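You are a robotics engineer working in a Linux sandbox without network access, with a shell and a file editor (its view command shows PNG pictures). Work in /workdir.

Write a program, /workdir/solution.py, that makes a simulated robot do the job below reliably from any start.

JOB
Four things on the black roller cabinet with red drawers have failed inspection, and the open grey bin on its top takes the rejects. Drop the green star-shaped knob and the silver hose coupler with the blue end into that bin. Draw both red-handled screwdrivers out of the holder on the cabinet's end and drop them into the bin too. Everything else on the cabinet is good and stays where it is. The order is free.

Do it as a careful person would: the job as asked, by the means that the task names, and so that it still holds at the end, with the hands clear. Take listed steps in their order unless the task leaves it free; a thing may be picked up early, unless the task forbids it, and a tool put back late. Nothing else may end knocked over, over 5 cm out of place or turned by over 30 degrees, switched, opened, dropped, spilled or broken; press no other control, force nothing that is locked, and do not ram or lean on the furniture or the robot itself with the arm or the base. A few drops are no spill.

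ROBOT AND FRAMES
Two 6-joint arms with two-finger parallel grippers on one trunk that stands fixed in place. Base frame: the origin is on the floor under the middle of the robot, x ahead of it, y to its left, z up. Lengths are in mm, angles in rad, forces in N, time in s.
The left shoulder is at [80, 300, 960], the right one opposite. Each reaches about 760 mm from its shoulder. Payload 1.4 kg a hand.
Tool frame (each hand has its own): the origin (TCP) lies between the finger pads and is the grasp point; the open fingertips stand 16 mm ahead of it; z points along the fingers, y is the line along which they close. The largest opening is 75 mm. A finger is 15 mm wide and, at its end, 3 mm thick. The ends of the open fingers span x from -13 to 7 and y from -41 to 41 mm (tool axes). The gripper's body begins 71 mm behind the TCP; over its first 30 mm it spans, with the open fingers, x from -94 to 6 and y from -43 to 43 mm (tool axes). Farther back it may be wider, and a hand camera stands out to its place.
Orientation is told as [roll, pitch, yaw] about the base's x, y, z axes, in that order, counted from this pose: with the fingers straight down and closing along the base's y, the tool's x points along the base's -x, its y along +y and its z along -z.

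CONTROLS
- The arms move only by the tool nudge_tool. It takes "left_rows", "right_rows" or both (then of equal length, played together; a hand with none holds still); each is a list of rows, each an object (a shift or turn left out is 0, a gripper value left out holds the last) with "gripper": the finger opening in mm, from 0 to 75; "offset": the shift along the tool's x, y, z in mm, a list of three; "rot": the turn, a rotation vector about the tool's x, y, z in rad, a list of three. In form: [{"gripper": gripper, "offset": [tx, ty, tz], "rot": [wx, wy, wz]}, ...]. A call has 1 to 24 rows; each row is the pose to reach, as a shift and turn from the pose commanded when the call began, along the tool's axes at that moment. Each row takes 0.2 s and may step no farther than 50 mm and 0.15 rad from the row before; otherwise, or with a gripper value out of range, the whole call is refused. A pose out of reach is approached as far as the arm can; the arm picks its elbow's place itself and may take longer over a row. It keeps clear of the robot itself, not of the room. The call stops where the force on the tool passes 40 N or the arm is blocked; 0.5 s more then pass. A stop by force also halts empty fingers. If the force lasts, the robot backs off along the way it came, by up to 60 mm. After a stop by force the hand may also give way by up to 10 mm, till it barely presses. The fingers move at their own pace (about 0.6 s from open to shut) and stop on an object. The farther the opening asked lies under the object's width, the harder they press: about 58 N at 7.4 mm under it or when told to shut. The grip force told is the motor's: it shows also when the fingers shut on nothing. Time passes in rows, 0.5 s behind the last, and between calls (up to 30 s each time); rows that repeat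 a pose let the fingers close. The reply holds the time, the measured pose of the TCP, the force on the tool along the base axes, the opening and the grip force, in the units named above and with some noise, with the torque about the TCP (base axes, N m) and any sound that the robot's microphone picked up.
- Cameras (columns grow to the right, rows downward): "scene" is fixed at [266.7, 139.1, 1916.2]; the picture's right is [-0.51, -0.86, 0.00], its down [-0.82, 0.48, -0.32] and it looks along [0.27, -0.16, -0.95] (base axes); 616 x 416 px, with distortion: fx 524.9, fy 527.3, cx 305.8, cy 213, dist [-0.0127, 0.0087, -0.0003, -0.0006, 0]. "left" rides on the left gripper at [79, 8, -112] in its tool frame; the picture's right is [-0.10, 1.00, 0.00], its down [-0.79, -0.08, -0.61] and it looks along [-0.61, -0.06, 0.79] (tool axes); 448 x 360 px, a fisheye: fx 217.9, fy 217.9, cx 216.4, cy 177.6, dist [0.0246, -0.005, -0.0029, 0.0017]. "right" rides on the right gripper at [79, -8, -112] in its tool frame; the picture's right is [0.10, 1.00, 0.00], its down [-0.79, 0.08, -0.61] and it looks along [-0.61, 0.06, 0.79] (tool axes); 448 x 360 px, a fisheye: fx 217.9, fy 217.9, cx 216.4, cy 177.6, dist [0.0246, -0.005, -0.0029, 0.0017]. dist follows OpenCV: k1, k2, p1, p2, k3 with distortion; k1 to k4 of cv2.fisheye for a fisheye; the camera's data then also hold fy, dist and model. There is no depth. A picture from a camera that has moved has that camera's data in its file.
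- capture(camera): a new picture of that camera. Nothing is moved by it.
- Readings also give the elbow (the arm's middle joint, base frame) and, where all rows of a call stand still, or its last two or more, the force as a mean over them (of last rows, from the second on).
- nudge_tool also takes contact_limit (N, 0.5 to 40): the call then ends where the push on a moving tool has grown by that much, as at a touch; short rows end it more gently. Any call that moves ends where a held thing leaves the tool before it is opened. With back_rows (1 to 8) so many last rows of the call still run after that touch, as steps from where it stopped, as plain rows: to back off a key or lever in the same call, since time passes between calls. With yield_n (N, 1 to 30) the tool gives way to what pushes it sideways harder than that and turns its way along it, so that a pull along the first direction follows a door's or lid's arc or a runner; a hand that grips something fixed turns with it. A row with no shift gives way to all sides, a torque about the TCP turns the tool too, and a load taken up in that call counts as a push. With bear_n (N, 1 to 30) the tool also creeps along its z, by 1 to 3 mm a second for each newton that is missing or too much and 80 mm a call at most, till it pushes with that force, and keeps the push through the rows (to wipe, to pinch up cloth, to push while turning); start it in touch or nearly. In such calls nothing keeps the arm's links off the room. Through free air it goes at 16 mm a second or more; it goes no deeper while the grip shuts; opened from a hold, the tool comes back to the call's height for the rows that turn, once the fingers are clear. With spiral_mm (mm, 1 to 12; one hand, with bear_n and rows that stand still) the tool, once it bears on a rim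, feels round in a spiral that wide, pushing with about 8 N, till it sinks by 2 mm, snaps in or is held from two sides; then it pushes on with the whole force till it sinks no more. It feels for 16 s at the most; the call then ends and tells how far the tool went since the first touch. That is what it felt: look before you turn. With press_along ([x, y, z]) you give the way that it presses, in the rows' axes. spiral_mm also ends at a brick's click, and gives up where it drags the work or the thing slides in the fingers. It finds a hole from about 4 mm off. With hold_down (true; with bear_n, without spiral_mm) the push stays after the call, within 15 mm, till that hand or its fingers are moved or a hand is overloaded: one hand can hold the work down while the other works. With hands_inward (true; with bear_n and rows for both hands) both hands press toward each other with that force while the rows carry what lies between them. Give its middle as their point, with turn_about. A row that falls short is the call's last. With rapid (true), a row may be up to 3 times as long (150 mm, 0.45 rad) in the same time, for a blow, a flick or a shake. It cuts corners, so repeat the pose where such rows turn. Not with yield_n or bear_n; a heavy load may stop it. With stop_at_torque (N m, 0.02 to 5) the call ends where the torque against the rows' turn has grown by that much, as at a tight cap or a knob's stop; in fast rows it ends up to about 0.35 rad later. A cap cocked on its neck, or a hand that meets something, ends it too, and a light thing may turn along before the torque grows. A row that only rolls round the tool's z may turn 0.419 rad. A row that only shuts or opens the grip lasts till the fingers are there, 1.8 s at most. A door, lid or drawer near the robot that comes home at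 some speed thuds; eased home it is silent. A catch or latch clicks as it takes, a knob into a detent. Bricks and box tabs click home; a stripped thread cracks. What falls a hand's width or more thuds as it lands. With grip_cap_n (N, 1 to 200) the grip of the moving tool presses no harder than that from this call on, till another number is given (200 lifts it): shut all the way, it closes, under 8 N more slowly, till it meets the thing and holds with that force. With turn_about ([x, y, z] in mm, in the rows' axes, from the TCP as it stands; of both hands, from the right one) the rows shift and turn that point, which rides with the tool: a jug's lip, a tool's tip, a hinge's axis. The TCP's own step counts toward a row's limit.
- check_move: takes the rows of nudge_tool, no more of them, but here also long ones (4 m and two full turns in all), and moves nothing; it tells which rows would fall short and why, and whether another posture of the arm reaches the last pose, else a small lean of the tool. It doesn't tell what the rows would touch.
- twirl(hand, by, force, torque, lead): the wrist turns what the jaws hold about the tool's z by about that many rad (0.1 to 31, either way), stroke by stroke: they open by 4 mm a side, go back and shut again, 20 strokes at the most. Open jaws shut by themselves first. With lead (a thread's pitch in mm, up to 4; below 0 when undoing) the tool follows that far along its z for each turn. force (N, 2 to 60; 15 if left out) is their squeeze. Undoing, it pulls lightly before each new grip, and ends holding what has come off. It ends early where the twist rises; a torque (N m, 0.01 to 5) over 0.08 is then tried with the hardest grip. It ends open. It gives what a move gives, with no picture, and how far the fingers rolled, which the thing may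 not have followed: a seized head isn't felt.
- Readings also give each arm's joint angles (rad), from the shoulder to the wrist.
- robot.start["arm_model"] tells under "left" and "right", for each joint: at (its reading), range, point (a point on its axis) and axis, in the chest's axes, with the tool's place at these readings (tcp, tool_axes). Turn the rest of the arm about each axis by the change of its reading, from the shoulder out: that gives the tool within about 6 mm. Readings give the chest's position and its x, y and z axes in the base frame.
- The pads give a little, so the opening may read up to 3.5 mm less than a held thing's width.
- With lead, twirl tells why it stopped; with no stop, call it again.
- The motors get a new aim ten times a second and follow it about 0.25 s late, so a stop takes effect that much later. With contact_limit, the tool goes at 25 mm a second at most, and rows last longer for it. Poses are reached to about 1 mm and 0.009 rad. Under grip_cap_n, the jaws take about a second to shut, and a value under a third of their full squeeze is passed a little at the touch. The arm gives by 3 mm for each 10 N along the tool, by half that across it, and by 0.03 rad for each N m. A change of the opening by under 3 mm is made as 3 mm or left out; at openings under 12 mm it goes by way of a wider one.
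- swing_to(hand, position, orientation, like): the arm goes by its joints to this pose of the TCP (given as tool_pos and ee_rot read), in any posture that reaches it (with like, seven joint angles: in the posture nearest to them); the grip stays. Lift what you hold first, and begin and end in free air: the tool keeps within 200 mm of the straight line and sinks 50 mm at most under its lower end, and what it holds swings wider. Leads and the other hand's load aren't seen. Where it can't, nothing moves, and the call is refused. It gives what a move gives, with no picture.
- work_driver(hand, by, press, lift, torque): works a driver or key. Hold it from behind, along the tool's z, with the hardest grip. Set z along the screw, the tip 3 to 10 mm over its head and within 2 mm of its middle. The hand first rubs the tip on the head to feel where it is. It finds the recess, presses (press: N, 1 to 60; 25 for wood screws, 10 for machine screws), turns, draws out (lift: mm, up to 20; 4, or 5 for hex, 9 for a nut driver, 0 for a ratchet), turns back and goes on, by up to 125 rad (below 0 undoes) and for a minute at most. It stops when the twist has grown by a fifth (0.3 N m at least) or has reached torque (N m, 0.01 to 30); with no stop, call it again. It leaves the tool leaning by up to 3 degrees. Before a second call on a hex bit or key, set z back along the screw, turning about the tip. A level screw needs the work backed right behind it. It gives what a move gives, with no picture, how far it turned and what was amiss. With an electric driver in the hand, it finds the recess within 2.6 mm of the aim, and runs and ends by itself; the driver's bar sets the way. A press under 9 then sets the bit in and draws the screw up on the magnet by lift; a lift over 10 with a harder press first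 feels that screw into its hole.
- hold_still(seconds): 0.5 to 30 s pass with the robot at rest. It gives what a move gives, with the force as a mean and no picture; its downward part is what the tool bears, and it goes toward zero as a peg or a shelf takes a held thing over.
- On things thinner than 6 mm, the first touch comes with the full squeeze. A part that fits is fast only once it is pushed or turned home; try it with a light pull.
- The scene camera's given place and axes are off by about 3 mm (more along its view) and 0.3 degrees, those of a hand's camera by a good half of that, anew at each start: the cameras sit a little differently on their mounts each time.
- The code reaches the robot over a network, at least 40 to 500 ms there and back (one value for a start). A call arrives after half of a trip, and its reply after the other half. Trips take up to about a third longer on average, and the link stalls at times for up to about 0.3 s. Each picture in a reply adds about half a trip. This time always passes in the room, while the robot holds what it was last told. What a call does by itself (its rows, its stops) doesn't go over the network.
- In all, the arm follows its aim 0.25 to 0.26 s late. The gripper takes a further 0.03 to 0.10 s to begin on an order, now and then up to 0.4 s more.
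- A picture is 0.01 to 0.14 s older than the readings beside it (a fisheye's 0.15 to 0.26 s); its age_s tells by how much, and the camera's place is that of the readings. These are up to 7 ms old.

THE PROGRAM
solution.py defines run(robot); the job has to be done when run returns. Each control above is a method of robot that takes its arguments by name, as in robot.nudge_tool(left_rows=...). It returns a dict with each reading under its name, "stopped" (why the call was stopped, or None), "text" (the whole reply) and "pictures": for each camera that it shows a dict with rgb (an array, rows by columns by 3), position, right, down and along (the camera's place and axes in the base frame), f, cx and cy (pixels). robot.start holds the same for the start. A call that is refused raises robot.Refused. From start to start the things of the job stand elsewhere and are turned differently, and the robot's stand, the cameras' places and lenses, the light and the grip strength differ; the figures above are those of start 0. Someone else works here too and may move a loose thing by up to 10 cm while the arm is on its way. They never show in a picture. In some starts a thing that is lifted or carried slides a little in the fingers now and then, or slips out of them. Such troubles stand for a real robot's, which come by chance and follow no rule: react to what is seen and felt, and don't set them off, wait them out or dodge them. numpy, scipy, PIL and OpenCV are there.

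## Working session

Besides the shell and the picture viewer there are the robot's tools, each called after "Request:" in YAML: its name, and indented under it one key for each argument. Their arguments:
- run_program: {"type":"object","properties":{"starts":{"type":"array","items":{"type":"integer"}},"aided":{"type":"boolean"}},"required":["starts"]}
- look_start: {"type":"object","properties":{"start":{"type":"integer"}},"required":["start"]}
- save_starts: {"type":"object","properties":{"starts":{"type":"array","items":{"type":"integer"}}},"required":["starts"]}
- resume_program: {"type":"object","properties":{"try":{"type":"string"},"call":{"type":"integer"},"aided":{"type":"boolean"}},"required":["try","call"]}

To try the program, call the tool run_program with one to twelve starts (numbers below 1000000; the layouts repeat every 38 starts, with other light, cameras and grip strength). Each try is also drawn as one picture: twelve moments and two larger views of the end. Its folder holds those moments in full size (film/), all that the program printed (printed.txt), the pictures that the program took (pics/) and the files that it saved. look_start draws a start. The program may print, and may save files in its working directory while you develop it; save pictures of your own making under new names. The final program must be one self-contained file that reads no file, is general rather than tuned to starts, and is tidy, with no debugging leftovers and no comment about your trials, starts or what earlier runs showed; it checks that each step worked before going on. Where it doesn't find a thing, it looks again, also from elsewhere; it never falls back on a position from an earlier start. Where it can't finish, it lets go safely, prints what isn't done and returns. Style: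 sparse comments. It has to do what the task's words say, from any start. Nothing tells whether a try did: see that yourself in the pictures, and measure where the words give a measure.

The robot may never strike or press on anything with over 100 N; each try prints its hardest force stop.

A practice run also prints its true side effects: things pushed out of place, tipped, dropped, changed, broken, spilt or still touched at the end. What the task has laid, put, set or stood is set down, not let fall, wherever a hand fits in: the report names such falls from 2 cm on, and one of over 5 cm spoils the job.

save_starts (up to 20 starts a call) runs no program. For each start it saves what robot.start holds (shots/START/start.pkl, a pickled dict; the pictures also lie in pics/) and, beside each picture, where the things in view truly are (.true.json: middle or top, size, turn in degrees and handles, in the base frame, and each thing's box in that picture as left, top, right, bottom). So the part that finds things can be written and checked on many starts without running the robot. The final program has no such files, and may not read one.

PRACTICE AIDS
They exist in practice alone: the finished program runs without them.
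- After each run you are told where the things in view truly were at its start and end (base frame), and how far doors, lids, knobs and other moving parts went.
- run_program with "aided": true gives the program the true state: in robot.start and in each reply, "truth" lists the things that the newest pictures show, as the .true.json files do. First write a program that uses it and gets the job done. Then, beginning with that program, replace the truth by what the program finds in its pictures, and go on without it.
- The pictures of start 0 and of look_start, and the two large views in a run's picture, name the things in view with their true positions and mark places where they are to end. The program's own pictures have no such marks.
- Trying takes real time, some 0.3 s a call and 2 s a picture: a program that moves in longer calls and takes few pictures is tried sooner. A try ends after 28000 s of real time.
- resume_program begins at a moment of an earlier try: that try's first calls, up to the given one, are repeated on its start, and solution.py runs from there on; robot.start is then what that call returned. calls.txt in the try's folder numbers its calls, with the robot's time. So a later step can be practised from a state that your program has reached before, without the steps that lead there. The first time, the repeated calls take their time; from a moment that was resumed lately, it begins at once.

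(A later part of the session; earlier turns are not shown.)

```bash
cd /workdir/dev && cat p1.py p2.py
```

```text
"""Drop the star knob, the hose coupler and both screwdrivers into the grey bin.

Lengths are in mm, angles in rad, places in the robot's base frame.
"""
from dataclasses import dataclass, field, replace

import cv2
import numpy as np
from scipy.optimize import least_squares, minimize
from scipy.spatial.transform import Rotation

# ---------------------------------------------------------------- geometry

UP = np.array([0.0, 0.0, 1.0])


def turn(axis, angle):
    """Rotation matrices about coordinate axis 0, 1 or 2."""
    angle = np.asarray(angle, float)
    i, j = (axis + 1) % 3, (axis + 2) % 3
    m = np.zeros(angle.shape + (3, 3))
    m[..., axis, axis] = 1
    m[..., i, i] = m[..., j, j] = np.cos(angle)
    m[..., j, i] = np.sin(angle)
    m[..., i, j] = -m[..., j, i]
    return m


def unit(v):
    v = np.asarray(v, float)
    return v / np.maximum(np.linalg.norm(v, axis=-1, keepdims=True), 1e-9)


def apply(rot, v):
    return np.einsum("...ij,...j->...i", rot, v)


def inverse(rot):
    return np.swapaxes(rot, -1, -2)


def angle_between(a, b):
    return np.arccos(np.clip((np.sum(a * b, (-1, -2)) - 1) / 2, -1, 1))


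def frame_along(z):
    """Frames whose z axis is the given direction."""
    z = unit(z)
    return turn(2, np.arctan2(z[..., 1], z[..., 0])) @ turn(1, np.arccos(np.clip(z[..., 2], -1, 1)))


def grid(*axes):
    return [g.ravel() for g in np.meshgrid(*axes, indexing="ij")]


# ---------------------------------------------------------------- the robot

HANDS = ("left", "right")
BASE = {"left": np.array([60.0, 300.0, 960.0]), "right": np.array([60.0, -300.0, 960.0])}
SHOULDER, UPPER_ARM, FOREARM, FOREARM_BEND, WRIST = 20.0, 264.0, 252.2, 0.2404, 74.1
WRIST_TO_TCP = np.array([44.0, 0.0, 166.2])
JOINT_MIN = np.array([-2.0, -1.2, 0.45, -1.536, -1.42, -2.059])
JOINT_MAX = np.array([2.0, 2.0, 2.9, 1.536, 1.42, 2.059])
FINGERS_DOWN = np.diag([-1.0, 1.0, -1.0])
CAMERA = np.array([79.0, 0.0, -112.0])
FULL_OPEN = 75.0
# Rows of z, lowest x and thickness of a finger; its straight edge lies at x = 6.
FINGER = np.array([[16, -8, 3], [8, -15, 6], [0, -22, 9], [-12, -34, 13], [-25, -48, 18],
                   [-38, -66, 23], [-50, -96, 29], [-68, -96, 29]], float)


def other(hand):
    return HANDS[hand == "left"]


def forward(hand, q):
    """TCP, tool axes and the arm's (shoulder, elbow, wrist, tool root, wrist motor side)."""
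    swing = turn(2, q[..., 0])

    def link(angle):
        return apply(swing, np.stack([np.sin(angle), 0 * angle, np.cos(angle)], -1))

    pitch = q[..., 1] + q[..., 2] + q[..., 3]
    shoulder = BASE[hand] + SHOULDER * swing[..., 0]
    elbow = shoulder + UPPER_ARM * link(q[..., 1])
    wrist = elbow + FOREARM * link(q[..., 1] + q[..., 2] - FOREARM_BEND)
    root = wrist + WRIST * link(pitch)
    rot = swing @ turn(1, pitch) @ turn(0, q[..., 4]) @ turn(2, q[..., 5])
    return root + rot @ WRIST_TO_TCP, rot, (shoulder, elbow, wrist, root, link(pitch - np.pi / 2))


def joint_room(q):
    return np.minimum(q - JOINT_MIN, JOINT_MAX - q).min(-1)


def solve(hand, pos, rot):
    """Joint angles for tool poses; a pose out of reach has negative joint_room."""
    root = pos - rot @ WRIST_TO_TCP - BASE[hand]
    swing = np.arctan2(root[..., 1], root[..., 0])
    m = turn(2, -swing) @ rot
    pitch = (np.arctan2(m[..., 0, 2], m[..., 2, 2]) + 1) % (2 * np.pi) - 1
    out = np.hypot(root[..., 0], root[..., 1]) - SHOULDER - WRIST * np.sin(pitch)
    up = root[..., 2] - WRIST * np.cos(pitch)
    bend = np.arccos(np.clip((out ** 2 + up ** 2 - UPPER_ARM ** 2 - FOREARM ** 2)
                             / (2 * UPPER_ARM * FOREARM), -1, 1))
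    lean = np.arctan2(out, up) - np.arctan2(FOREARM * np.sin(bend), UPPER_ARM + FOREARM * np.cos(bend))
    elbow = bend + FOREARM_BEND
    return np.stack([swing, lean, elbow, pitch - lean - elbow, -np.arcsin(np.clip(m[..., 1, 2], -1, 1)),
                     np.arctan2(m[..., 1, 0], m[..., 1, 1])], -1)


def hand_balls(opening, fine=True):
    """Balls (x, y, z, radius) in the tool frame that outline the hand."""
    balls = []
    for side in (-1, 1):
        for z, low, thick in FINGER if fine else FINGER[[0, 2, 4, 6]]:
            count = int((6 - low) / (12 if fine else 30)) + 2
            for k, x in enumerate(np.linspace(low, 6, count)):
                if fine:
                    balls.append((x, side * (opening / 2 + thick), z, 0))
                    if k in (0, count - 1) or z > -30:
                        balls.append((x, side * opening / 2, z, 0))
                else:
                    balls.append((x, side * (opening + thick) / 2, z, thick / 2))
    step = 5 if fine else 3
    for x, y in zip(*grid(np.linspace(-84, -4, step), np.linspace(-36, 36, step))):
        balls.append((x, y, -80, 15))
    balls += [(-44, 0, z, 36) for z in (-108, -140, -170)]
    balls += [(x, 0, -122, 14) for x in (5, 25, 45, 65)] + [(87, 0, -121, 28)]
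    return np.array(balls, float)


def hand_pieces(opening):
    """Convex pieces, in the tool frame, that hide the view of the hand's own camera."""
    fingers = [[(x, side * y, z) for z, low, thick in FINGER for x in (low, 7) for y in (opening / 2 - 2, opening / 2 + thick + 2)]
               for side in (-1, 1)]
    return [np.array(finger) for finger in fingers] + [np.stack(grid((-96, 8), (-60, 0, 60), (-66, -100)), -1)]


def arm_balls(hand, q, balls):
    """Centres and radii, in the base frame, of the given tool-frame balls and of the arm's links."""
    pos, rot, (shoulder, elbow, wrist, root, motor) = forward(hand, q)
    links = [root + 60 * motor, wrist + 15 * motor, elbow, (shoulder + elbow) / 2]
    links += [wrist + f * (elbow - wrist) for f in (0.25, 0.5, 0.75)]
    centres = np.concatenate([balls[:, :3] @ inverse(rot) + pos[..., None, :], np.stack(links, -2)], -2)
    return centres, np.r_[balls[:, 3], 48, 52, 60, 50, 48, 52, 56]


# ---------------------------------------------------------------- the things

TRAY_Z, RIM_Z = 900.0, 930.0
# Cabinet frame: x from the middle of the holder's end along the top, y across it.
CABINET_LENGTH, CABINET_HALF, END_RIM, SIDE_RIM = 752.0, 237.0, 26.0, 33.0
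POCKET_OUT, POCKET_STEP, SEATED_Z = 18.0, 35.0, 985.0
RACK_X, RACK_TOP = 550.0, 1080.0
# Bin frame: x across, y from the low front to the back.
BIN_X, BIN_Y, BIN_WALL, BIN_LIP, BIN_SLOPE_Y = 75.0, 115.0, 3.0, 4.0, -68.0
BIN_FLOOR, BIN_FRONT, BIN_TOP = TRAY_Z + 3, TRAY_Z + 50, TRAY_Z + 100
KNOB_POINTS, KNOB_TIP, KNOB_VALLEY, KNOB_HALF = 7, 28.0, 17.0, 10.0
# Rows of place along the axis and radius. A screwdriver's origin is its handle's thickest part.
HANDLE = np.array([[-75, 11], [-50, 11], [-15, 15], [0, 15.5], [15, 15], [29, 11]], float)
DRIVER_TIP, DRIVER_CAP, CAP_RADIUS = -185.0, 35.0, 8.5
COUPLER_HALF, COUPLER_RADIUS, COUPLER_BLUE = 32.0, 17.5, 18.0
WANTED = {"screwdriver": 2, "coupler": 1, "knob": 1}
WIDTH = {"screwdriver": 31.0, "coupler": 34.0, "knob": 52.0}
# The area of a thing's colour, seen from above.
FACE = {"screwdriver": 2700.0, "coupler": 1000.0, "knob": 1500.0}


@dataclass(eq=False)
class Thing:
    kind: str
    pos: np.ndarray
    rot: np.ndarray

    @property
    def axis(self):
        return self.rot[:, 2]

    def at(self, points):
        return np.asarray(points, float) @ self.rot.T + self.pos

    def local(self, points):
        return (points - self.pos) @ self.rot

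    def moved(self, pos, rot):
        """The same thing, given in a frame that has this pose."""
        return replace(self, pos=rot @ self.pos + pos, rot=rot @ self.rot)

    def seen_from(self, pos, rot):
        return self.moved(-rot.T @ pos, rot.T)

    def nudged(self, twist):
        """The same thing, shifted and turned about its origin."""
        return replace(self, pos=self.pos + twist[:3], rot=cv2.Rodrigues(np.array(twist[3:], float))[0] @ self.rot)

    def cylinders(self):
        """Rows of lower end, upper end and radius."""
        return {"knob": [(-KNOB_HALF, KNOB_HALF, KNOB_TIP)],
                "coupler": [(-COUPLER_HALF, COUPLER_HALF, COUPLER_RADIUS)],
                "screwdriver": [(HANDLE[0, 0], DRIVER_CAP, 15.5), (DRIVER_TIP, HANDLE[0, 0], 4)]}[self.kind]

    def balls(self):
        if self.kind == "knob":
            a = np.arange(KNOB_POINTS) * 2 * np.pi / KNOB_POINTS
            rows = np.c_[19 * np.cos(a), 19 * np.sin(a), 0 * a, 0 * a + 11]
        elif self.kind == "coupler":
            rows = np.array([(0, 0, z, 19.0) for z in (-16, 0, 16)])
        else:
            rows = np.array([(0, 0, z, r) for z, r in ((24, 12), (8, 15.5), (-10, 15.5), (-30, 13.5), (-50, 12), (-66, 12))]
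                            + [(0, 0, z, 4) for z in np.linspace(-86, DRIVER_TIP + 3, 9)])
        return np.c_[self.at(rows[:, :3]), rows[:, 3]]


def on_tray(kind, x, y, yaw):
    return Thing(kind, np.array([x, y, 0.0]), turn(2, yaw))


def box_distance(x, y, z, box):
    x0, x1, y0, y1, top = box
    dx, dy, dz = np.maximum(x0 - x, x - x1), np.maximum(y0 - y, y - y1), z - top
    inside = np.minimum(np.maximum(np.maximum(dx, dy), dz), 0)
    return np.sqrt(np.maximum(dx, 0) ** 2 + np.maximum(dy, 0) ** 2 + np.maximum(dz, 0) ** 2) + inside


@dataclass
class World:
    """What the hands have to keep clear of."""
    cabinet: Thing = None
    bin: Thing = None
    holder_y: float = 0.0
    things: list = field(default_factory=list)
    clutter: list = field(default_factory=list)
    bin_level: float = BIN_FLOOR
    idle_arm: tuple = None
    floor_slack: float = 0.0

    def boxes(self):
        """Pairs of a frame and the boxes (x0, x1, y0, y1, top) that stand in it."""
        half, length = CABINET_HALF, CABINET_LENGTH
        yield on_tray("robot", 0, 0, 0), [(-200, 125, -430, 430, 900)]
        if self.cabinet:
            yield self.cabinet, [
                (0, length, -half, half, TRAY_Z - self.floor_slack), (0, END_RIM, -half, half, RIM_Z),
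                (0, length, -half, SIDE_RIM - half, RIM_Z), (0, length, half - SIDE_RIM, half, RIM_Z),
                (0, length, -half - 50, half + 50, TRAY_Z - 50), (RACK_X, length, -half, half, RACK_TOP),
                (-40, 0, self.holder_y - 39, self.holder_y + 39, RIM_Z)] + self.clutter
        if self.bin:
            x, y, wall = BIN_X, BIN_Y, BIN_WALL
            yield self.bin, [
                (-x - 5, wall - x, 18 - y, y, BIN_TOP), (x - wall, x + 5, 18 - y, y, BIN_TOP),
                (-x, wall - x, -y, y, BIN_FRONT + 20), (x - wall, x, -y, y, BIN_FRONT + 20),
                (-x, x, y - wall, y, BIN_TOP), (-x, x, -y, wall - y, BIN_FRONT), (-x, x, -y, y, self.bin_level)]

    def distance(self, points):
        shape = points.shape[:-1]
        points = np.ascontiguousarray(points.reshape(-1, 3).T, np.float32)

        def within(frame):
            return frame.rot.T.astype(np.float32) @ (points - frame.pos.astype(np.float32)[:, None])

        d = np.full(points.shape[1], 1000, np.float32)
        for frame, boxes in self.boxes():
            local = within(frame)
            for box in boxes:
                np.minimum(d, box_distance(*local, np.float32(box)), out=d)
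        for thing in self.things:
            x, y, z = within(thing)
            off = np.sqrt(x * x + y * y)
            for low, high, radius in thing.cylinders():
                a, b = off - radius, np.maximum(low - z, z - high)
                gap = np.sqrt(np.maximum(a, 0) ** 2 + np.maximum(b, 0) ** 2) + np.minimum(np.maximum(a, b), 0)
                np.minimum(d, gap, out=d)
        if self.idle_arm:
            pos, rot, (shoulder, elbow, wrist, root, _) = forward(*self.idle_arm)
            for a, b, radius in ((shoulder - 80 * UP, shoulder, 75), (shoulder, elbow, 65), (elbow, wrist, 70),
                                 (root, pos + rot @ [-35, 0, -55], 95), (root, pos + rot @ CAMERA, 45)):
                x, y, z = within(Thing("link", a, frame_along(b - a)))
                z = z - np.clip(z, 0, float(np.linalg.norm(b - a)))
                np.minimum(d, np.sqrt(x * x + y * y + z * z) - radius, out=d)
        return d.reshape(shape)

    def clearance(self, hand, q, balls):
        centres, radii = arm_balls(hand, q, balls)
        return (self.distance(centres) - radii).min(-1)

    def without(self, thing):
        return replace(self, things=[t for t in self.things if t is not thing])

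    def in_holder(self, thing):
        x, y, _ = self.cabinet.local(thing.pos)
        return thing.kind == "screwdriver" and thing.axis[2] > 0.9 and x < 10 and abs(y - self.holder_y) < 50

    def off_tray(self, points):
        """How far points lie outside the tray, seen from above (negative inside)."""
        x, y, _ = np.moveaxis(self.cabinet.local(points), -1, 0)
        return np.maximum(np.maximum(END_RIM - x, x - CABINET_LENGTH), np.abs(y) - CABINET_HALF + SIDE_RIM)

    def off_bin(self, points):
        x, y, _ = np.moveaxis(self.bin.local(points), -1, 0)
        return np.maximum(np.abs(x) - BIN_X, np.abs(y) - BIN_Y) + BIN_WALL


# ---------------------------------------------------------------- planning

JOINT_ROOM = 0.08
DRAW_OUT = 156.0
LOOKING_OPEN = 16.0


@dataclass
class Reach:
    """A tool pose with the straight way into it, the straight way out and the opening on the way."""
    hand: str
    pos: np.ndarray
    rot: np.ndarray
    entry: np.ndarray
    exit: np.ndarray
    opening: float
    score: float


def line_joints(hand, pos, rot, offset, count):
    steps = np.linspace(0, 1, count)[:, None]
    return solve(hand, pos[..., None, :] + steps * offset[..., None, :], rot[..., None, :, :])


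def best_first(bound, exact, wanted, batch=60, batches=25):
    """Indices and scores of the best candidates, given an upper bound on each costly exact score."""
    order = np.argsort(-bound)
    order = order[np.isfinite(bound[order])][:batch * batches]
    found = []
    for start in range(0, len(order), batch):
        chunk = order[start:start + batch]
        if len(found) >= wanted and found[wanted - 1][1] >= bound[chunk[0]]:
            break
        found += [pair for pair in zip(chunk, exact(chunk)) if np.isfinite(pair[1])]
        found.sort(key=lambda pair: -pair[1])
    return found[:wanted]


def tightness(gap, least, ample):
    """A cost that is zero for an ample gap and infinite below the least one."""
    return np.where(gap < least, np.inf, (np.maximum(ample - gap, 0) / (ample - least)) ** 2)


def grasp_poses(world, thing):
    """Poses that close across the thing's axis, each with its pitch and a cost of its own."""
    spins, pitches, shallows = np.radians(np.arange(0, 360, 6)), np.radians(np.arange(-42, 180, 6)), (0, 6)
    body = thing.rot if thing.kind == "screwdriver" or thing.axis[2] > -0.5 else thing.rot @ turn(0, np.pi)
    upright = body[2, 2] > 0.7
    if thing.kind == "knob":
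        spins, pitches, shallows = np.arange(2 * KNOB_POINTS) * np.pi / KNOB_POINTS, np.radians(np.arange(45, 126, 5)), (0,)
    elif thing.kind == "coupler" and upright:
        shallows = (0, 6, 12)
    spin, pitch, shallow = grid(spins, pitches, shallows)
    rot = body @ turn(2, spin + np.pi / 2) @ turn(1, np.pi / 2 + pitch)
    if thing.kind == "knob":
        pos = thing.pos - rot @ [-1, 0, 9]
    elif thing.kind == "coupler" and upright:
        pos = thing.pos - rot @ [-3, 0, 0] + (10 + shallow[:, None]) * UP
    else:
        pos = thing.pos - rot @ [-4, 0, -2] - shallow[:, None] * rot[:, :, 2]
    cost = 0.8 * shallow
    if world.in_holder(thing):
        return pos, rot, pitch, np.where((pitch > 0.1) & (pitch < 2.2), cost, np.inf)
    tips = np.array([(x, y, 16) for x in (-8, 6) for y in (-38, 38)]) @ inverse(rot) + pos[:, None]
    pos[:, 2] += np.maximum(TRAY_Z + 3.5 - tips[..., 2].min(1), 0)
    cost = cost + 25 * (1 + rot[:, 2, 2]) + 60 * rot[:, 2, 1] ** 2
    return pos, rot, pitch, np.where((rot[:, 2, 2] < -0.4) & (np.abs(rot[:, 2, 1]) < 0.45), cost, np.inf)


def plan_grasps(world, hand, thing, least=4.0):
    """The best grasp for each pitch, best first."""
    pos, rot, pitch, cost = grasp_poses(world, thing)
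    holder = world.in_holder(thing)
    opening = min(WIDTH[thing.kind] + (24 if holder else 30), FULL_OPEN)
    entry = -65 * rot[:, :, 2]
    exit_ = np.tile(DRAW_OUT * UP, (len(pos), 1)) if holder else 75 * unit(1.5 * UP - rot[:, :, 2])
    q_in, q_out = line_joints(hand, pos, rot, entry, 5), line_joints(hand, pos, rot, exit_, 4)
    room = np.minimum(joint_room(q_in).min(1), joint_room(q_out).min(1))
    bound = -cost - 8 * tightness(room, JOINT_ROOM, 0.25)
    near = replace(world, floor_slack=12)
    rest = near.without(thing)
    target = World(things=[thing])
    wide, shut = hand_balls(opening), hand_balls(WIDTH[thing.kind])

    def exact(i):
        gap = np.minimum(rest.clearance(hand, q_in[i], wide).min(1), rest.clearance(hand, q_out[i], shut).min(1))
        gap = np.minimum(gap, target.clearance(hand, q_in[i], wide).min(1) + 5)
        return bound[i] - 30 * tightness(gap, least, 15)

    grasps = []
    for value in np.unique(pitch[np.isfinite(bound)]):
        for i, score in best_first(np.where(pitch == value, bound, -np.inf), exact, 1, batch=12):
            grasps.append(Reach(hand, pos[i], rot[i], entry[i], exit_[i], opening, score))
    return sorted(grasps, key=lambda g: -g.score)


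def driver_drops(world, held):
    """Tool poses that hold a screwdriver over a diagonal of the bin, its tip toward a corner."""
    sx, sy, slant, slope, rise, spin = grid((-1, 1), (-1, 1), np.radians([26, 30]), np.radians(np.arange(0, 61, 6)),
                                            (0, 15, 30, 50, 75), np.radians(np.arange(0, 360, 10)))
    flat = np.stack([-sx * np.sin(slant), -sy * np.cos(slant), 0 * sx], -1) @ world.bin.rot.T
    axis = flat * np.cos(slope)[:, None] + np.sin(slope)[:, None] * UP
    tip = world.bin.at(np.stack([sx * (BIN_X - 21), sy * (BIN_Y - 20), BIN_FLOOR + 18 + rise], -1))
    centre = tip - DRIVER_TIP * axis
    rot = frame_along(axis) @ turn(2, spin) @ held.rot.T
    fall = centre[:, 2] - 30 * axis[:, 2] - BIN_FLOOR - 15
    # A finger under the handle would steer its fall.
    cost = 0.3 * fall + 0.15 * rise + 25 * rot[:, 2, 1] ** 4 + 3 * (sy > 0) + 25 * np.maximum(slope - 0.6, 0)
    return centre - rot @ held.pos, rot, cost


def small_drops(world, hand, held):
    """Tool poses that hold a small thing low in the bin, away from its low front."""
    x, y, rise, tilt, heading, roll = grid((-34, 0, 34), (-50, -10, 30, 70), (0, 12, 25, 40, 60, 80), np.radians([0, 15, 30, 45, 60]),
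                                           np.radians([-40, 0, 40]), np.radians(np.arange(-100, 101, 25)))
    centre = world.bin.at(np.stack([x, y, 0 * x], -1))
    outward = np.arctan2(centre[:, 1] - BASE[hand][1], centre[:, 0] - BASE[hand][0])
    rot = turn(2, outward + heading) @ turn(1, np.pi - tilt) @ turn(2, roll + heading)
    balls = held.balls()
    below = (rot[:, 2] @ (balls[:, :3] - held.pos).T - balls[:, 3]).min(1)
    centre[:, 2] = world.bin_level + 9 - below + rise
    cost = 0.4 * rise + 0.04 * (70 - y) + 0.04 * np.abs(x) + 25 * rot[:, 2, 1] ** 2 + 4 * tilt
    return centre - rot @ held.pos, rot, cost


def plan_drops(world, hand, held, least=6.0):
    """The best way, if there is any, to let go of a thing (given in the tool frame) inside the bin."""
    driver = held.kind == "screwdriver"
    pos, rot, cost = driver_drops(world, held) if driver else small_drops(world, hand, held)
    keep = joint_room(solve(hand, pos, rot)) > JOINT_ROOM
    pos, rot, cost = (np.repeat(a[keep], 2, 0) for a in (pos, rot, cost))
    opening = min(WIDTH[held.kind] + (24 if driver else 18), FULL_OPEN)
    wide, load = hand_balls(opening), held.balls()
    outline = np.r_[hand_balls(opening, fine=False), load]
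    lowest = (pos[:, 2:] + rot[:, 2] @ outline[:, :3].T - outline[:, 3]).min(1)
    way = unit(UP - (np.arange(len(pos)) % 2)[:, None] * rot[:, :, 2])
    entry = way * (np.maximum(BIN_TOP + 25 - lowest, 30) / way[:, 2])[:, None]
    q = line_joints(hand, pos, rot, entry, 6)
    bound = -cost - 8 * tightness(joint_room(q).min(1), JOINT_ROOM, 0.25)
    empty = replace(world, bin_level=BIN_FLOOR)

    def exact(i):
        score = np.full(len(i), -np.inf)
        fits = world.clearance(hand, q[i, 0], wide) >= least
        i = i[fits]
        gap = np.minimum(world.clearance(hand, q[i], wide), empty.clearance(hand, q[i], load) + 3).min(1)
        score[fits] = bound[i] - 25 * tightness(gap, least, 18)
        return score

    return [Reach(hand, pos[i], rot[i], entry[i], entry[i], opening, score)
            for i, score in best_first(bound, exact, 1, batches=60)]


def plan_transfers(world, thing, least=4.0):
    """Grasps of either hand that leave a good way to let go in the bin, best first."""
    ranked = []
    for hand in HANDS:
        grasps = plan_grasps(world, hand, thing, least)
        for grasp in grasps[:12 if thing.kind == "screwdriver" else 2]:
            drops = plan_drops(world.without(thing), hand, thing.seen_from(grasp.pos, grasp.rot))
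            if drops:
                ranked.append((grasp.score + drops[0].score, grasp, drops[0]))
    return sorted(ranked, key=lambda entry: -entry[0])


def plan_path(world, hand, start, goal, opening, held=None):
    """A smooth, clear path of joint angles, or None. A held thing is kept over the tray where it can be."""
    load = held.balls() if held else np.zeros((0, 4))
    coarse, fine = np.r_[hand_balls(opening, fine=False), load], np.r_[hand_balls(opening), load]
    least = min(12.0, world.clearance(hand, np.array([start, goal]), fine).min() - 2)
    rng = np.random.default_rng(0)

    def paths(bends, count):
        t = np.linspace(0, 1, count)[:, None]
        return start + t * (goal - start) + np.sin(np.pi * t * [1, 2, 3]) @ bends

    def cost(q):
        centres, radii = arm_balls(hand, q, coarse)
        gap = (world.distance(centres) - radii).min(-1)
        lowest = (centres[..., 2] - radii).min(-1)
        pos, rot, _ = forward(hand, q)
        step = np.linalg.norm(np.diff(pos, axis=1), axis=-1) + 150 * np.linalg.norm(np.diff(q, axis=1), axis=-1)
        price = 1 + (np.maximum(40 - gap, 0) / 12) ** 2 + np.maximum(BIN_TOP + 25 - lowest, 0) / 40
        if held:
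            carried = pos + rot @ held.pos
            price += np.maximum(world.off_tray(carried) + 50, 0) / 12 + np.maximum(lowest - BIN_TOP - 60, 0) / 80
        price += np.maximum(least + 4 - gap, 0) * 20 + np.maximum(0.05 - joint_room(q), 0) * 400
        return ((price[:, 1:] + price[:, :-1]) / 2 * (step + step.mean(1, keepdims=True)) / 2).sum(1)

    for width in (1.0, 1.0, 2.0, 3.0):
        best, mean = np.zeros((3, 6)), np.zeros((3, 6))
        spread = width * np.outer([1, 0.5, 0.25], [0.15, 0.2, 0.2, 0.25, 0.25, 0.25])
        for _ in range(9):
            bends = np.concatenate([[best, mean], mean + spread * rng.standard_normal((90, 3, 6))])
            elite = bends[np.argsort(cost(paths(bends, 24)))[:12]]
            best, mean, spread = elite[0], elite.mean(0), 0.3 * spread + 0.7 * elite.std(0)
        q = paths(best, 120)
        in_range = joint_room(q).min() >= min(0, joint_room(start) - 0.02)
        if in_range and world.clearance(hand, q, fine).min() >= least:
            return q
    return None


def plan_views(world, hand, points, distance, lean, start):
    """Joint angles from which the hand's camera sees the points past its fingers, best first.

    lean is the wished direction from the points to the camera.
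    """
    heading, height, scale, off, roll = grid(np.radians(np.arange(0, 360, 20)), np.radians([30, 42, 54, 66, 78, 89]),
                                             (0.85, 1, 1.2), (0.25, 0.4), np.radians(np.arange(0, 360, 20)))
    back = np.stack([np.cos(heading) * np.cos(height), np.sin(heading) * np.cos(height), np.sin(height)], -1)
    rot = frame_along(-back) @ turn(2, roll) @ turn(1, off)
    eye = np.mean(points, 0) + (distance * scale)[:, None] * back
    q = solve(hand, eye - rot @ CAMERA, rot)
    x, y, z = np.moveaxis((points - eye[:, None]) @ rot, -1, 0)
    down, aside = np.arctan2(-x, z), np.abs(y) / np.hypot(x, z)
    hidden = (down < 0) | (aside > 1) | (down > 0.45 + 0.8 * np.maximum(aside - 0.15, 0))
    bound = (-20 * np.arccos(np.clip(back @ unit(lean), -1, 1)) - 15 * np.abs(scale - 1) - 25 * hidden.mean(1)
             - 3 * np.linalg.norm(q - start, axis=-1) - 3 * tightness(joint_room(q), JOINT_ROOM, 0.25))
    balls = hand_balls(FULL_OPEN, fine=False)

    def exact(i):
        centres, radii = arm_balls(hand, q[i], balls)
        gap = np.minimum(world.distance(centres), centres[..., 2] - BIN_TOP) - radii
        return bound[i] - 8 * tightness(gap.min(-1), 30, 55)

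    return [q[i] for i, _ in best_first(bound, exact, 3)]
```

```bash
cd /workdir/dev && cat p3.py p3b.py
```

```text
# ---------------------------------------------------------------- seeing

def ramp(value, low, high):
    return np.clip((value - low) / (high - low), 0, 1)


def cone(z0, r0, z1, r1):
    a = np.arange(12) * np.pi / 6
    return np.concatenate([np.c_[r * np.cos(a), r * np.sin(a), z + 0 * a] for z, r in ((z0, r0), (z1, r1))])


def star_point(k):
    a, r = (k + np.array([0, -0.5, 0, 0.5])) * 2 * np.pi / KNOB_POINTS, np.array([0, KNOB_VALLEY, KNOB_TIP, KNOB_VALLEY])
    return np.concatenate([np.c_[r * np.cos(a), r * np.sin(a), z + 0 * a] for z in (-KNOB_HALF, KNOB_HALF)])


def bin_blocks():
    xs, ys = np.linspace(-1, 1, 4), [-BIN_Y, BIN_SLOPE_Y, -7, 54, BIN_Y]
    for i, j, k in zip(*grid(range(3), range(4), range(2))):
        x, y, up = grid(xs[i:i + 2], ys[j:j + 2], (k / 2, k / 2 + 0.5))
        lip = (BIN_LIP * (up == 1) * (y >= BIN_SLOPE_Y))
        top = np.interp(y, [-BIN_Y, BIN_SLOPE_Y], [BIN_FRONT, BIN_TOP])
        yield np.c_[x * (BIN_X + lip), y, TRAY_Z + up * (top - TRAY_Z)]


def shapes():
    """For each kind its convex pieces, which of them show its colour, and that colour."""
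    driver = [cone(*a, *b) for a, b in zip(HANDLE, HANDLE[1:])] + [cone(HANDLE[-1, 0], CAP_RADIUS, DRIVER_CAP, CAP_RADIUS)]
    red = [1] * (len(driver) - 1) + [0]
    seated = np.maximum(driver, [-np.inf, -np.inf, RIM_Z - SEATED_Z])
    pair = np.concatenate([seated + [0, side * POCKET_STEP / 2, 0] for side in (-1, 1)])
    coupler = [cone(-COUPLER_HALF, 15, COUPLER_BLUE, COUPLER_RADIUS - 1),
               cone(COUPLER_BLUE, COUPLER_RADIUS, COUPLER_HALF, COUPLER_RADIUS)]
    blocks = list(bin_blocks())
    label = [np.stack(grid((x, x + 40), (-BIN_Y - 1, -BIN_Y), (z, z + 21)), -1) for x in (-60, -20, 20) for z in TRAY_Z + np.r_[0, 21]]
    return {"knob": (np.array([star_point(k) for k in range(KNOB_POINTS)]), [1] * KNOB_POINTS, "green"),
            "coupler": (np.array(coupler), [0, 1], "blue"),
            "screwdriver": (np.array(driver), red, "red"),
            "seated": (seated, red, "red"),
            "pair": (pair, red * 2, "red"),
            "bin": (np.array(blocks + label), [1] * len(blocks) + [0] * len(label), "slate")}


SHAPES = shapes()


def coloured_corners(thing):
    pieces, coloured, _ = SHAPES[thing.kind]
    return thing.at(pieces[np.flatnonzero(coloured)].reshape(-1, 3))


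class View:
    """A picture with its camera and its maps of colours."""

    def __init__(self, picture):
        self.pos = np.array(picture["position"], float)
        self.axes = np.array([picture["right"], picture["down"], picture["along"]], float)
        self.focal = np.array([picture["f"], picture.get("fy", picture["f"])], float)
        self.centre = np.array([picture["cx"], picture["cy"]], float)
        self.dist = np.r_[picture.get("dist", []), np.zeros(5)][:5]
        self.fisheye = picture.get("model") == "fisheye"
        rgb = cv2.GaussianBlur(picture["rgb"].astype(np.float32), (0, 0), 0.7) + 1
        height, width = rgb.shape[:2]
        self.size = np.array([width, height])
        # The dark parts of the scene and, for a hand's camera, its own gripper are neutral grey.
        grey = (rgb[-height // 4:, width // 3:-width // 4] if self.fisheye else rgb).reshape(-1, 3)
        grey = grey[(grey[:, 1] > 20) & (grey[:, 1] <= max(np.percentile(grey[:, 1], 25), 100))]
        r, g, b = np.moveaxis(rgb / np.median(grey / grey[:, 1:2], 0), -1, 0)
        cool = cv2.GaussianBlur((b - r) / (b + r + 20), (0, 0), 0.7)
        self.light = (r + g + b) / 3
        self.vivid = (np.max([r, g, b], 0) - np.min([r, g, b], 0)) / (self.light + 20)
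        self.colours = {
            "green": ramp((g - np.maximum(r, b)) / (g + 15), 0.22, 0.36),
            "blue": ramp((b - r) / (b + 15), 0.42, 0.54) * ramp((b - g) / (np.abs(b - r) + 1), 0.52, 0.6),
            "red": ramp((r - np.maximum(g, b)) / (r + 8), 0.27, 0.44) * ramp((r - g) / (np.abs(r - b) + 1), 0.76, 0.84),
            "slate": ramp(cool, 0.04, 0.09) * ramp(cool, 0.3, 0.22) * ramp((b - g) / (b + 15), 0.28, 0.2) * (b > g)}
        self.blocked = np.zeros((height, width), np.uint8)

    def project(self, points):
        x, y, z = np.moveaxis((points - self.pos) @ self.axes.T, -1, 0)
        k = self.dist
        if self.fisheye:
            off = np.hypot(x, y) + 1e-9
            angle = np.arctan2(off, z)
            s = np.minimum(angle, 1.5) ** 2
            scale = angle * (1 + s * (k[0] + s * (k[1] + s * (k[2] + s * k[3])))) / off
            u, v = x * scale, y * scale
        else:
            x, y = x / z, y / z
            s = x * x + y * y
            scale = 1 + s * (k[0] + s * (k[1] + s * k[4]))
            u = x * scale + 2 * k[2] * x * y + k[3] * (s + 2 * x * x)
            v = y * scale + 2 * k[3] * x * y + k[2] * (s + 2 * y * y)
        return np.stack([u, v], -1) * self.focal + self.centre

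    def ray(self, pixel):
        aim = np.array(pixel, float)
        for _ in range(6):
            flat = (aim - self.centre) / self.focal
            off = np.linalg.norm(flat) + 1e-9
            ray = np.r_[flat, off / np.tan(off) if self.fisheye else 1] @ self.axes
            aim += pixel - self.project(self.pos + ray)
        return unit(ray)

    def shows(self, points):
        uv = self.project(points)
        inside = np.all((uv > 2) & (uv < self.size - 3), -1)
        return inside & (unit(points - self.pos) @ self.axes[2] > 0.4)

    def sample(self, image, points):
        uv = self.project(points).astype(np.float32)
        return cv2.remap(image, uv.reshape(-1, uv.shape[-2], 2), None, cv2.INTER_LINEAR).reshape(uv.shape[:-1] + image.shape[2:])

    def exposes(self, points):
        return self.shows(points) & (self.sample(self.blocked, points) == 0)

    def block(self, pieces):
        """Mark what these convex pieces may hide."""
        for piece in pieces:
            cv2.fillConvexPoly(self.blocked, cv2.convexHull(np.rint(self.project(piece)).astype(np.int32)), 1)

    def on_level(self, ray, height):
        return self.pos + ray * (height - self.pos[2]) / ray[2]

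    def blobs(self, colour, height):
        """Ray, place and area (both as if at the given height) of each patch of a colour."""
        _, _, stats, centres = cv2.connectedComponentsWithStats((self.colours[colour] > 0.5).astype(np.uint8))
        for area, centre in zip(stats[1:, cv2.CC_STAT_AREA], centres[1:]):
            if area >= 8 and (ray := self.ray(centre))[2] < -0.25 and self.pos[2] > height:
                place = self.on_level(ray, height)
                yield ray, place, area * np.sum((place - self.pos) ** 2) / self.focal[0] ** 2


class Match:
    """Compares the outline of a thing near a given pose with its colour in one view."""

    def __init__(self, view, thing, margin, beside=()):
        pieces, _, colour = SHAPES[thing.kind]
        corners = thing.at(pieces.reshape(-1, 3))
        uv = view.project(corners)
        pad = margin * view.focal[0] / np.linalg.norm(corners - view.pos, axis=1).min()
        self.view = view
        self.low = np.clip(uv.min(0) - pad, 0, view.size - 2).astype(int)
        high = np.clip(uv.max(0) + pad, self.low + 2, view.size).astype(int)
        self.zoom = int(np.clip(240 // (high - self.low).max(), 1, 4))
        self.colour, free = (
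            cv2.resize(image[self.low[1]:high[1], self.low[0]:high[0]].astype(np.float32), None, fx=self.zoom, fy=self.zoom)
            for image in (view.colours[colour], 1 - view.blocked))
        for neighbour in beside:
            free *= 1 - self.paint(neighbour)
        self.colour, self.plain = self.colour * free, (1 - self.colour) * free
        # A part of the thing may be hidden, so missing colour counts for less than colour found.
        self.worth = self.colour - 0.5 * self.plain

    def paint(self, thing):
        pieces, coloured, _ = SHAPES[thing.kind]
        corners = thing.at(pieces)
        uv = np.rint(16 * ((self.view.project(corners) - self.low + 0.5) * self.zoom - 0.5)).astype(np.int32)
        mask = np.zeros(self.colour.shape, np.uint8)
        for i in np.argsort(-np.linalg.norm(corners.mean(1) - self.view.pos, axis=1)):
            cv2.fillConvexPoly(mask, cv2.convexHull(uv[i]), coloured[i], shift=4)
        return mask

    def score(self, thing):
        return float(np.vdot(self.worth, self.paint(thing).astype(np.float32))) / self.zoom ** 2

    def overlap(self, thing):
        """The colour found within the outline, as a share of the outline and the colour that spills over it."""
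        mask = self.paint(thing)
        reach = 2 * int(0.2 * np.sqrt(mask.sum())) + 3
        near = cv2.dilate(mask, np.ones((reach, reach), np.uint8))
        return float((self.colour * mask).sum() / ((self.colour * near).sum() + (self.plain * mask).sum() + 8 * self.zoom ** 2))


def search(score, steps, rounds=(1, 0.4)):
    """The mix of the given steps that scores best."""
    count = len(steps)
    best = np.zeros(count)
    for size in rounds:
        simplex = best + size * np.r_[np.zeros((1, count)), np.eye(count)]
        options = {"initial_simplex": simplex, "xatol": 0.03, "fatol": np.inf, "maxfev": 45 * count}
        best = minimize(lambda mix: -score(mix @ steps), best, method="Nelder-Mead", options=options).x
    return best @ steps


def twists(shifts=(), turns=(), step=6.0, angle=0.15):
    return np.array([np.r_[step * unit(d), 0, 0, 0] for d in shifts] + [np.r_[0, 0, 0, angle * unit(d)] for d in turns])


LEVEL = ((1, 0, 0), (0, 1, 0))


def fit(views, seeds, steps, beside=(), keep=2, margin=35):
    """The pose that best explains the views, refined from the best seeds along steps(seed), and its score."""
    matches = [Match(view, seeds[0], margin, beside) for view in views]

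    def score(thing):
        return sum(match.score(thing) for match in matches)

    seeds = sorted(seeds, key=score, reverse=True)[:keep]
    fits = [seed.nudged(search(lambda twist: score(seed.nudged(twist)), steps(seed))) for seed in seeds]
    best = max(fits, key=score)
    return best, score(best)


def overlap(view, thing, beside=()):
    return Match(view, thing, 30, beside).overlap(thing)


# ---------------------------------------------------------------- finding

def rim_contrast(view, pos, rot):
    """How well cabinet poses explain the picture: the rims are grey strips between sharp edges."""
    edges = [(x, side * y, 0, side * way) for x in np.arange(20, 500, 12) for side in (-1, 1)
             for y, way in ((CABINET_HALF, 1), (CABINET_HALF - SIDE_RIM, -1))]
    edges += [(x, y, way, 0) for y in np.arange(-200, 201, 12) for x, way in ((0, -1), (END_RIM, 1))]
    x, y, off_x, off_y = np.array(edges, float).T
    points = np.c_[x, y, RIM_Z + 0 * x] @ inverse(rot) + pos[..., None, :]
    off = np.c_[off_x, off_y, 0 * x] @ inverse(rot)
    step = np.log((view.sample(view.light, points - 3 * off) + 10) / (view.sample(view.light, points + 3 * off) + 10))
    tint = np.minimum(view.sample(view.vivid, points - 8 * off), 0.6)
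    return np.mean((np.sqrt(np.abs(step)) - tint) * view.shows(points), -1)


def find_cabinet(view):
    """The cabinet's frame and the holder's place across it, from the two handles and the rims; or None."""
    pairs = []
    for _, place, area in view.blobs("red", 975):
        if 300 < area < 7000 and np.hypot(*place[:2]) < 850:
            seeds = [Thing("pair", np.r_[place[:2], SEATED_Z] + turn(2, yaw) @ [0, side, 0], turn(2, yaw))
                     for yaw in np.arange(8) * np.pi / 8 for side in (0, -17, 17)]
            pair, _ = fit([view], seeds, lambda _: twists(LEVEL, [UP], angle=0.3))
            pairs.append((overlap(view, pair), pair))
    found = []
    for quality, pair in sorted(pairs, key=lambda entry: -entry[0])[:3]:
        if quality < 0.5:
            break
        flip, yaw, across = grid((0, np.pi), np.arange(-0.24, 0.25, 0.015), np.arange(-180, 181, 4.0))
        rot = turn(2, flip + yaw) @ pair.rot
        pos = pair.pos * [1, 1, 0] + apply(rot, np.c_[POCKET_OUT + 0 * yaw, -across, 0 * yaw])
        best = np.argmax(rim_contrast(view, pos, rot))
        coarse = Thing("cabinet", pos[best], rot[best])

        def score(twist):
            cabinet = coarse.nudged(twist)
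            return rim_contrast(view, cabinet.pos, cabinet.rot) - 1e-3 * (cabinet.local(pair.pos)[0] + POCKET_OUT) ** 2

        twist = search(score, twists(LEVEL, [UP], 2, 0.01))
        cabinet = coarse.nudged(twist)
        found.append((quality * score(twist), cabinet, cabinet.local(pair.pos)[1]))
    return max(found, key=lambda entry: entry[0])[1:] if found else None


def fit_bin(view, seeds, margin=60):
    return fit([view], seeds, lambda _: twists(LEVEL, [UP], angle=0.08), margin=margin)[0]


def find_bin(view, world):
    blobs = [(area, place) for _, place, area in view.blobs("slate", 950) if area > 8000 and world.off_tray(place) < 0]
    if not blobs:
        return None
    place = max(blobs, key=lambda entry: entry[0])[1]
    found = fit_bin(view, [on_tray("bin", *place[:2], yaw) for yaw in np.arange(12) * np.pi / 12])
    found = fit_bin(view, [found, found.nudged([0, 0, 0, 0, 0, np.pi])])
    return found if overlap(view, found) > 0.5 else None


def track_bin(view, last):
    """The bin in a view that shows only a part of it; the very same object if it has not moved."""
    found = fit_bin(view, [last])
    if np.linalg.norm(coloured_corners(found) - coloured_corners(last), axis=1).max() < 12 and overlap(view, last) > 0.3:
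        return last
    shifts = np.arange(-100, 101, 25)
    return fit_bin(view, [last] + [last.nudged([x, y, 0, 0, 0, yaw]) for x, y, yaw in zip(*grid(shifts, shifts, (-0.4, 0, 0.4)))], 140)


def find_clutter(view, world):
    """Boxes in the cabinet's frame round whatever else lies on its top, taken as half as high as long."""
    cell = 8
    x, y = np.meshgrid(np.arange(END_RIM + 14, RACK_X, cell), np.arange(-184, 185, cell), indexing="ij")
    points = world.cabinet.at(np.stack([x, y, RIM_Z + 0 * x], -1))
    known = np.zeros(view.light.shape, np.uint8)
    for thing in world.things + [world.bin]:
        corners = thing.at(SHAPES[thing.kind][0].reshape(-1, 3))
        cv2.fillConvexPoly(known, cv2.convexHull(view.project(corners).astype(np.int32)), 1)
    free = view.sample(cv2.dilate(known, np.ones((13, 13), np.uint8)), points) == 0
    light, shown = view.sample(view.light, points), view.shows(points)
    odd = (view.sample(view.vivid, points) > 0.5) | (light > 1.9 * np.median(light[free & shown])) | ~shown
    count, labels = cv2.connectedComponents((odd & free).astype(np.uint8))
    boxes = []
    for cells in (labels == label for label in range(1, count)):
        if cells.sum() >= 10:
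            size = max(np.ptp(x[cells]), np.ptp(y[cells])) + cell
            boxes.append((x[cells].min() - cell, x[cells].max() + cell, y[cells].min() - cell, y[cells].max() + cell,
                          TRAY_Z + min(0.55 * size, 150)))
    return boxes


def find_seated(view, world):
    """The screwdrivers that stand in the holder."""
    seeds = [Thing(kind, world.cabinet.at([-POCKET_OUT, world.holder_y + side * POCKET_STEP / 2, SEATED_Z]), world.cabinet.rot)
             for kind, side in (("pair", 0), ("seated", -1), ("seated", 1))]
    if not view.shows(seeds[0].pos):
        return []
    best, _ = max((fit([view], [seed], lambda _: twists(LEVEL, step=3)) for seed in seeds), key=lambda entry: entry[1])
    if overlap(view, best) < 0.5 or min(np.linalg.norm(best.pos - seed.pos) for seed in seeds) > 15:
        return []
    sides = (-1, 1) if best.kind == "pair" else (0,)
    return [Thing("screwdriver", best.at([0, side * POCKET_STEP / 2, 0]), best.rot) for side in sides]


def resting_poses(kind):
    """The ways in which a thing can rest on the tray, as orientations with the height of its origin."""
    lying = turn(2, np.arange(16) * np.pi / 8) @ turn(1, np.pi / 2)
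    if kind == "knob":
        return ([(turn(2, yaw), TRAY_Z + KNOB_HALF) for yaw in (0, 0.3, 0.6)]
                + [(rot @ turn(2, np.pi / KNOB_POINTS), TRAY_Z + 25) for rot in lying[:8]])
    ends = [(rot, TRAY_Z + COUPLER_HALF) for rot in (np.eye(3), turn(0, np.pi))] if kind == "coupler" else []
    return ends + [(rot, TRAY_Z + WIDTH[kind] / 2) for rot in lying]


def on_ray(view, ray, kind, rot, height):
    """The thing, so turned and so high, with the middle of its colour on the ray."""
    middle = coloured_corners(Thing(kind, np.zeros(3), rot)).mean(0)
    return Thing(kind, view.on_level(ray, height + middle[2]) - middle, rot)


def fit_resting(views, ray, kind, beside=()):
    seeds = [on_ray(views[0], ray, kind, *pose) for pose in resting_poses(kind)]
    return fit(views, seeds, lambda _: twists(LEVEL, [UP], angle=0.2), beside, keep=4, margin=80 if kind == "screwdriver" else 40)


def fit_any_pose(views, thing, beside):
    """The pose of a thing seen from several sides, be it resting on the tray or leaning on something."""
    first = views[0]
    ray = unit(coloured_corners(thing).mean(0) - first.pos)
    resting, resting_score = fit_resting(views, ray, thing.kind, beside)
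    seeds = [resting] + [on_ray(first, ray, thing.kind, rot, height) for height in np.arange(TRAY_Z + 20, BIN_TOP + 30, 16)
                         for rot in Rotation.random(120, 0).as_matrix()]

    def steps(seed):
        return twists(np.eye(3), seed.rot.T if seed.kind == "knob" else seed.rot.T[:2], angle=0.25)

    free, free_score = fit(views, seeds, steps, beside, keep=6, margin=110)
    return free if free_score > 1.12 * resting_score else resting


def find_loose(view, world, kind):
    """Things of a kind that lie outside the bin, and how much of their colour shows inside it."""
    found = find_seated(view, world) if kind == "screwdriver" else []
    binned = 0.0
    for ray, place, area in sorted(view.blobs(SHAPES[kind][2], TRAY_Z + 20), key=lambda blob: -blob[2]):
        x, y, _ = world.cabinet.local(place)
        if world.off_bin(view.on_level(ray, BIN_FRONT)) < 0:
            binned += area
        elif 0.06 < area / FACE[kind] < 2.5 and world.off_tray(place) < 28 and x < RACK_X and len(found) < WANTED[kind]:
            if kind == "screwdriver" and any(box_distance(x, y, TRAY_Z, box) < 0 for box in world.clutter):
                continue
            thing, _ = fit_resting([view], ray, kind, found)
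            if overlap(view, thing, found) > (0.45 if kind == "screwdriver" else 0.15):
                found.append(thing)
    return found, binned / FACE[kind]


def outline(world, thing):
    """What to expect of a thing in a picture: two handles in the holder show as one patch."""
    if not world.in_holder(thing):
        return thing
    seated = [t.pos for t in world.things if world.in_holder(t)]
    return Thing("pair" if len(seated) == 2 else "seated", np.mean(seated, 0), thing.rot)


def landmarks(world):
    """One outline of each kind, of the things that stand as the fixed camera can tell for sure."""
    marks = [outline(world, thing) for thing in world.things if thing.axis[2] > 0.95]
    return list({mark.kind: mark for mark in marks}.values()) + [world.bin]


def sight(view, mark):
    """The shift across the line of sight that lays an outline on its picture, and how well it then fits."""
    point = coloured_corners(mark).mean(0)
    if not view.shows(point):
        return np.zeros(3), 0.0
    across = frame_along(point - view.pos).T[:2]
    offsets = np.stack(grid(*[sorted(np.arange(-36, 37, 12), key=abs)] * 2), -1) @ across
    seen, _ = fit([view], [replace(mark, pos=mark.pos + offset) for offset in offsets], lambda _: twists(across), keep=1, margin=50)
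    return seen.pos - mark.pos, overlap(view, seen)
```

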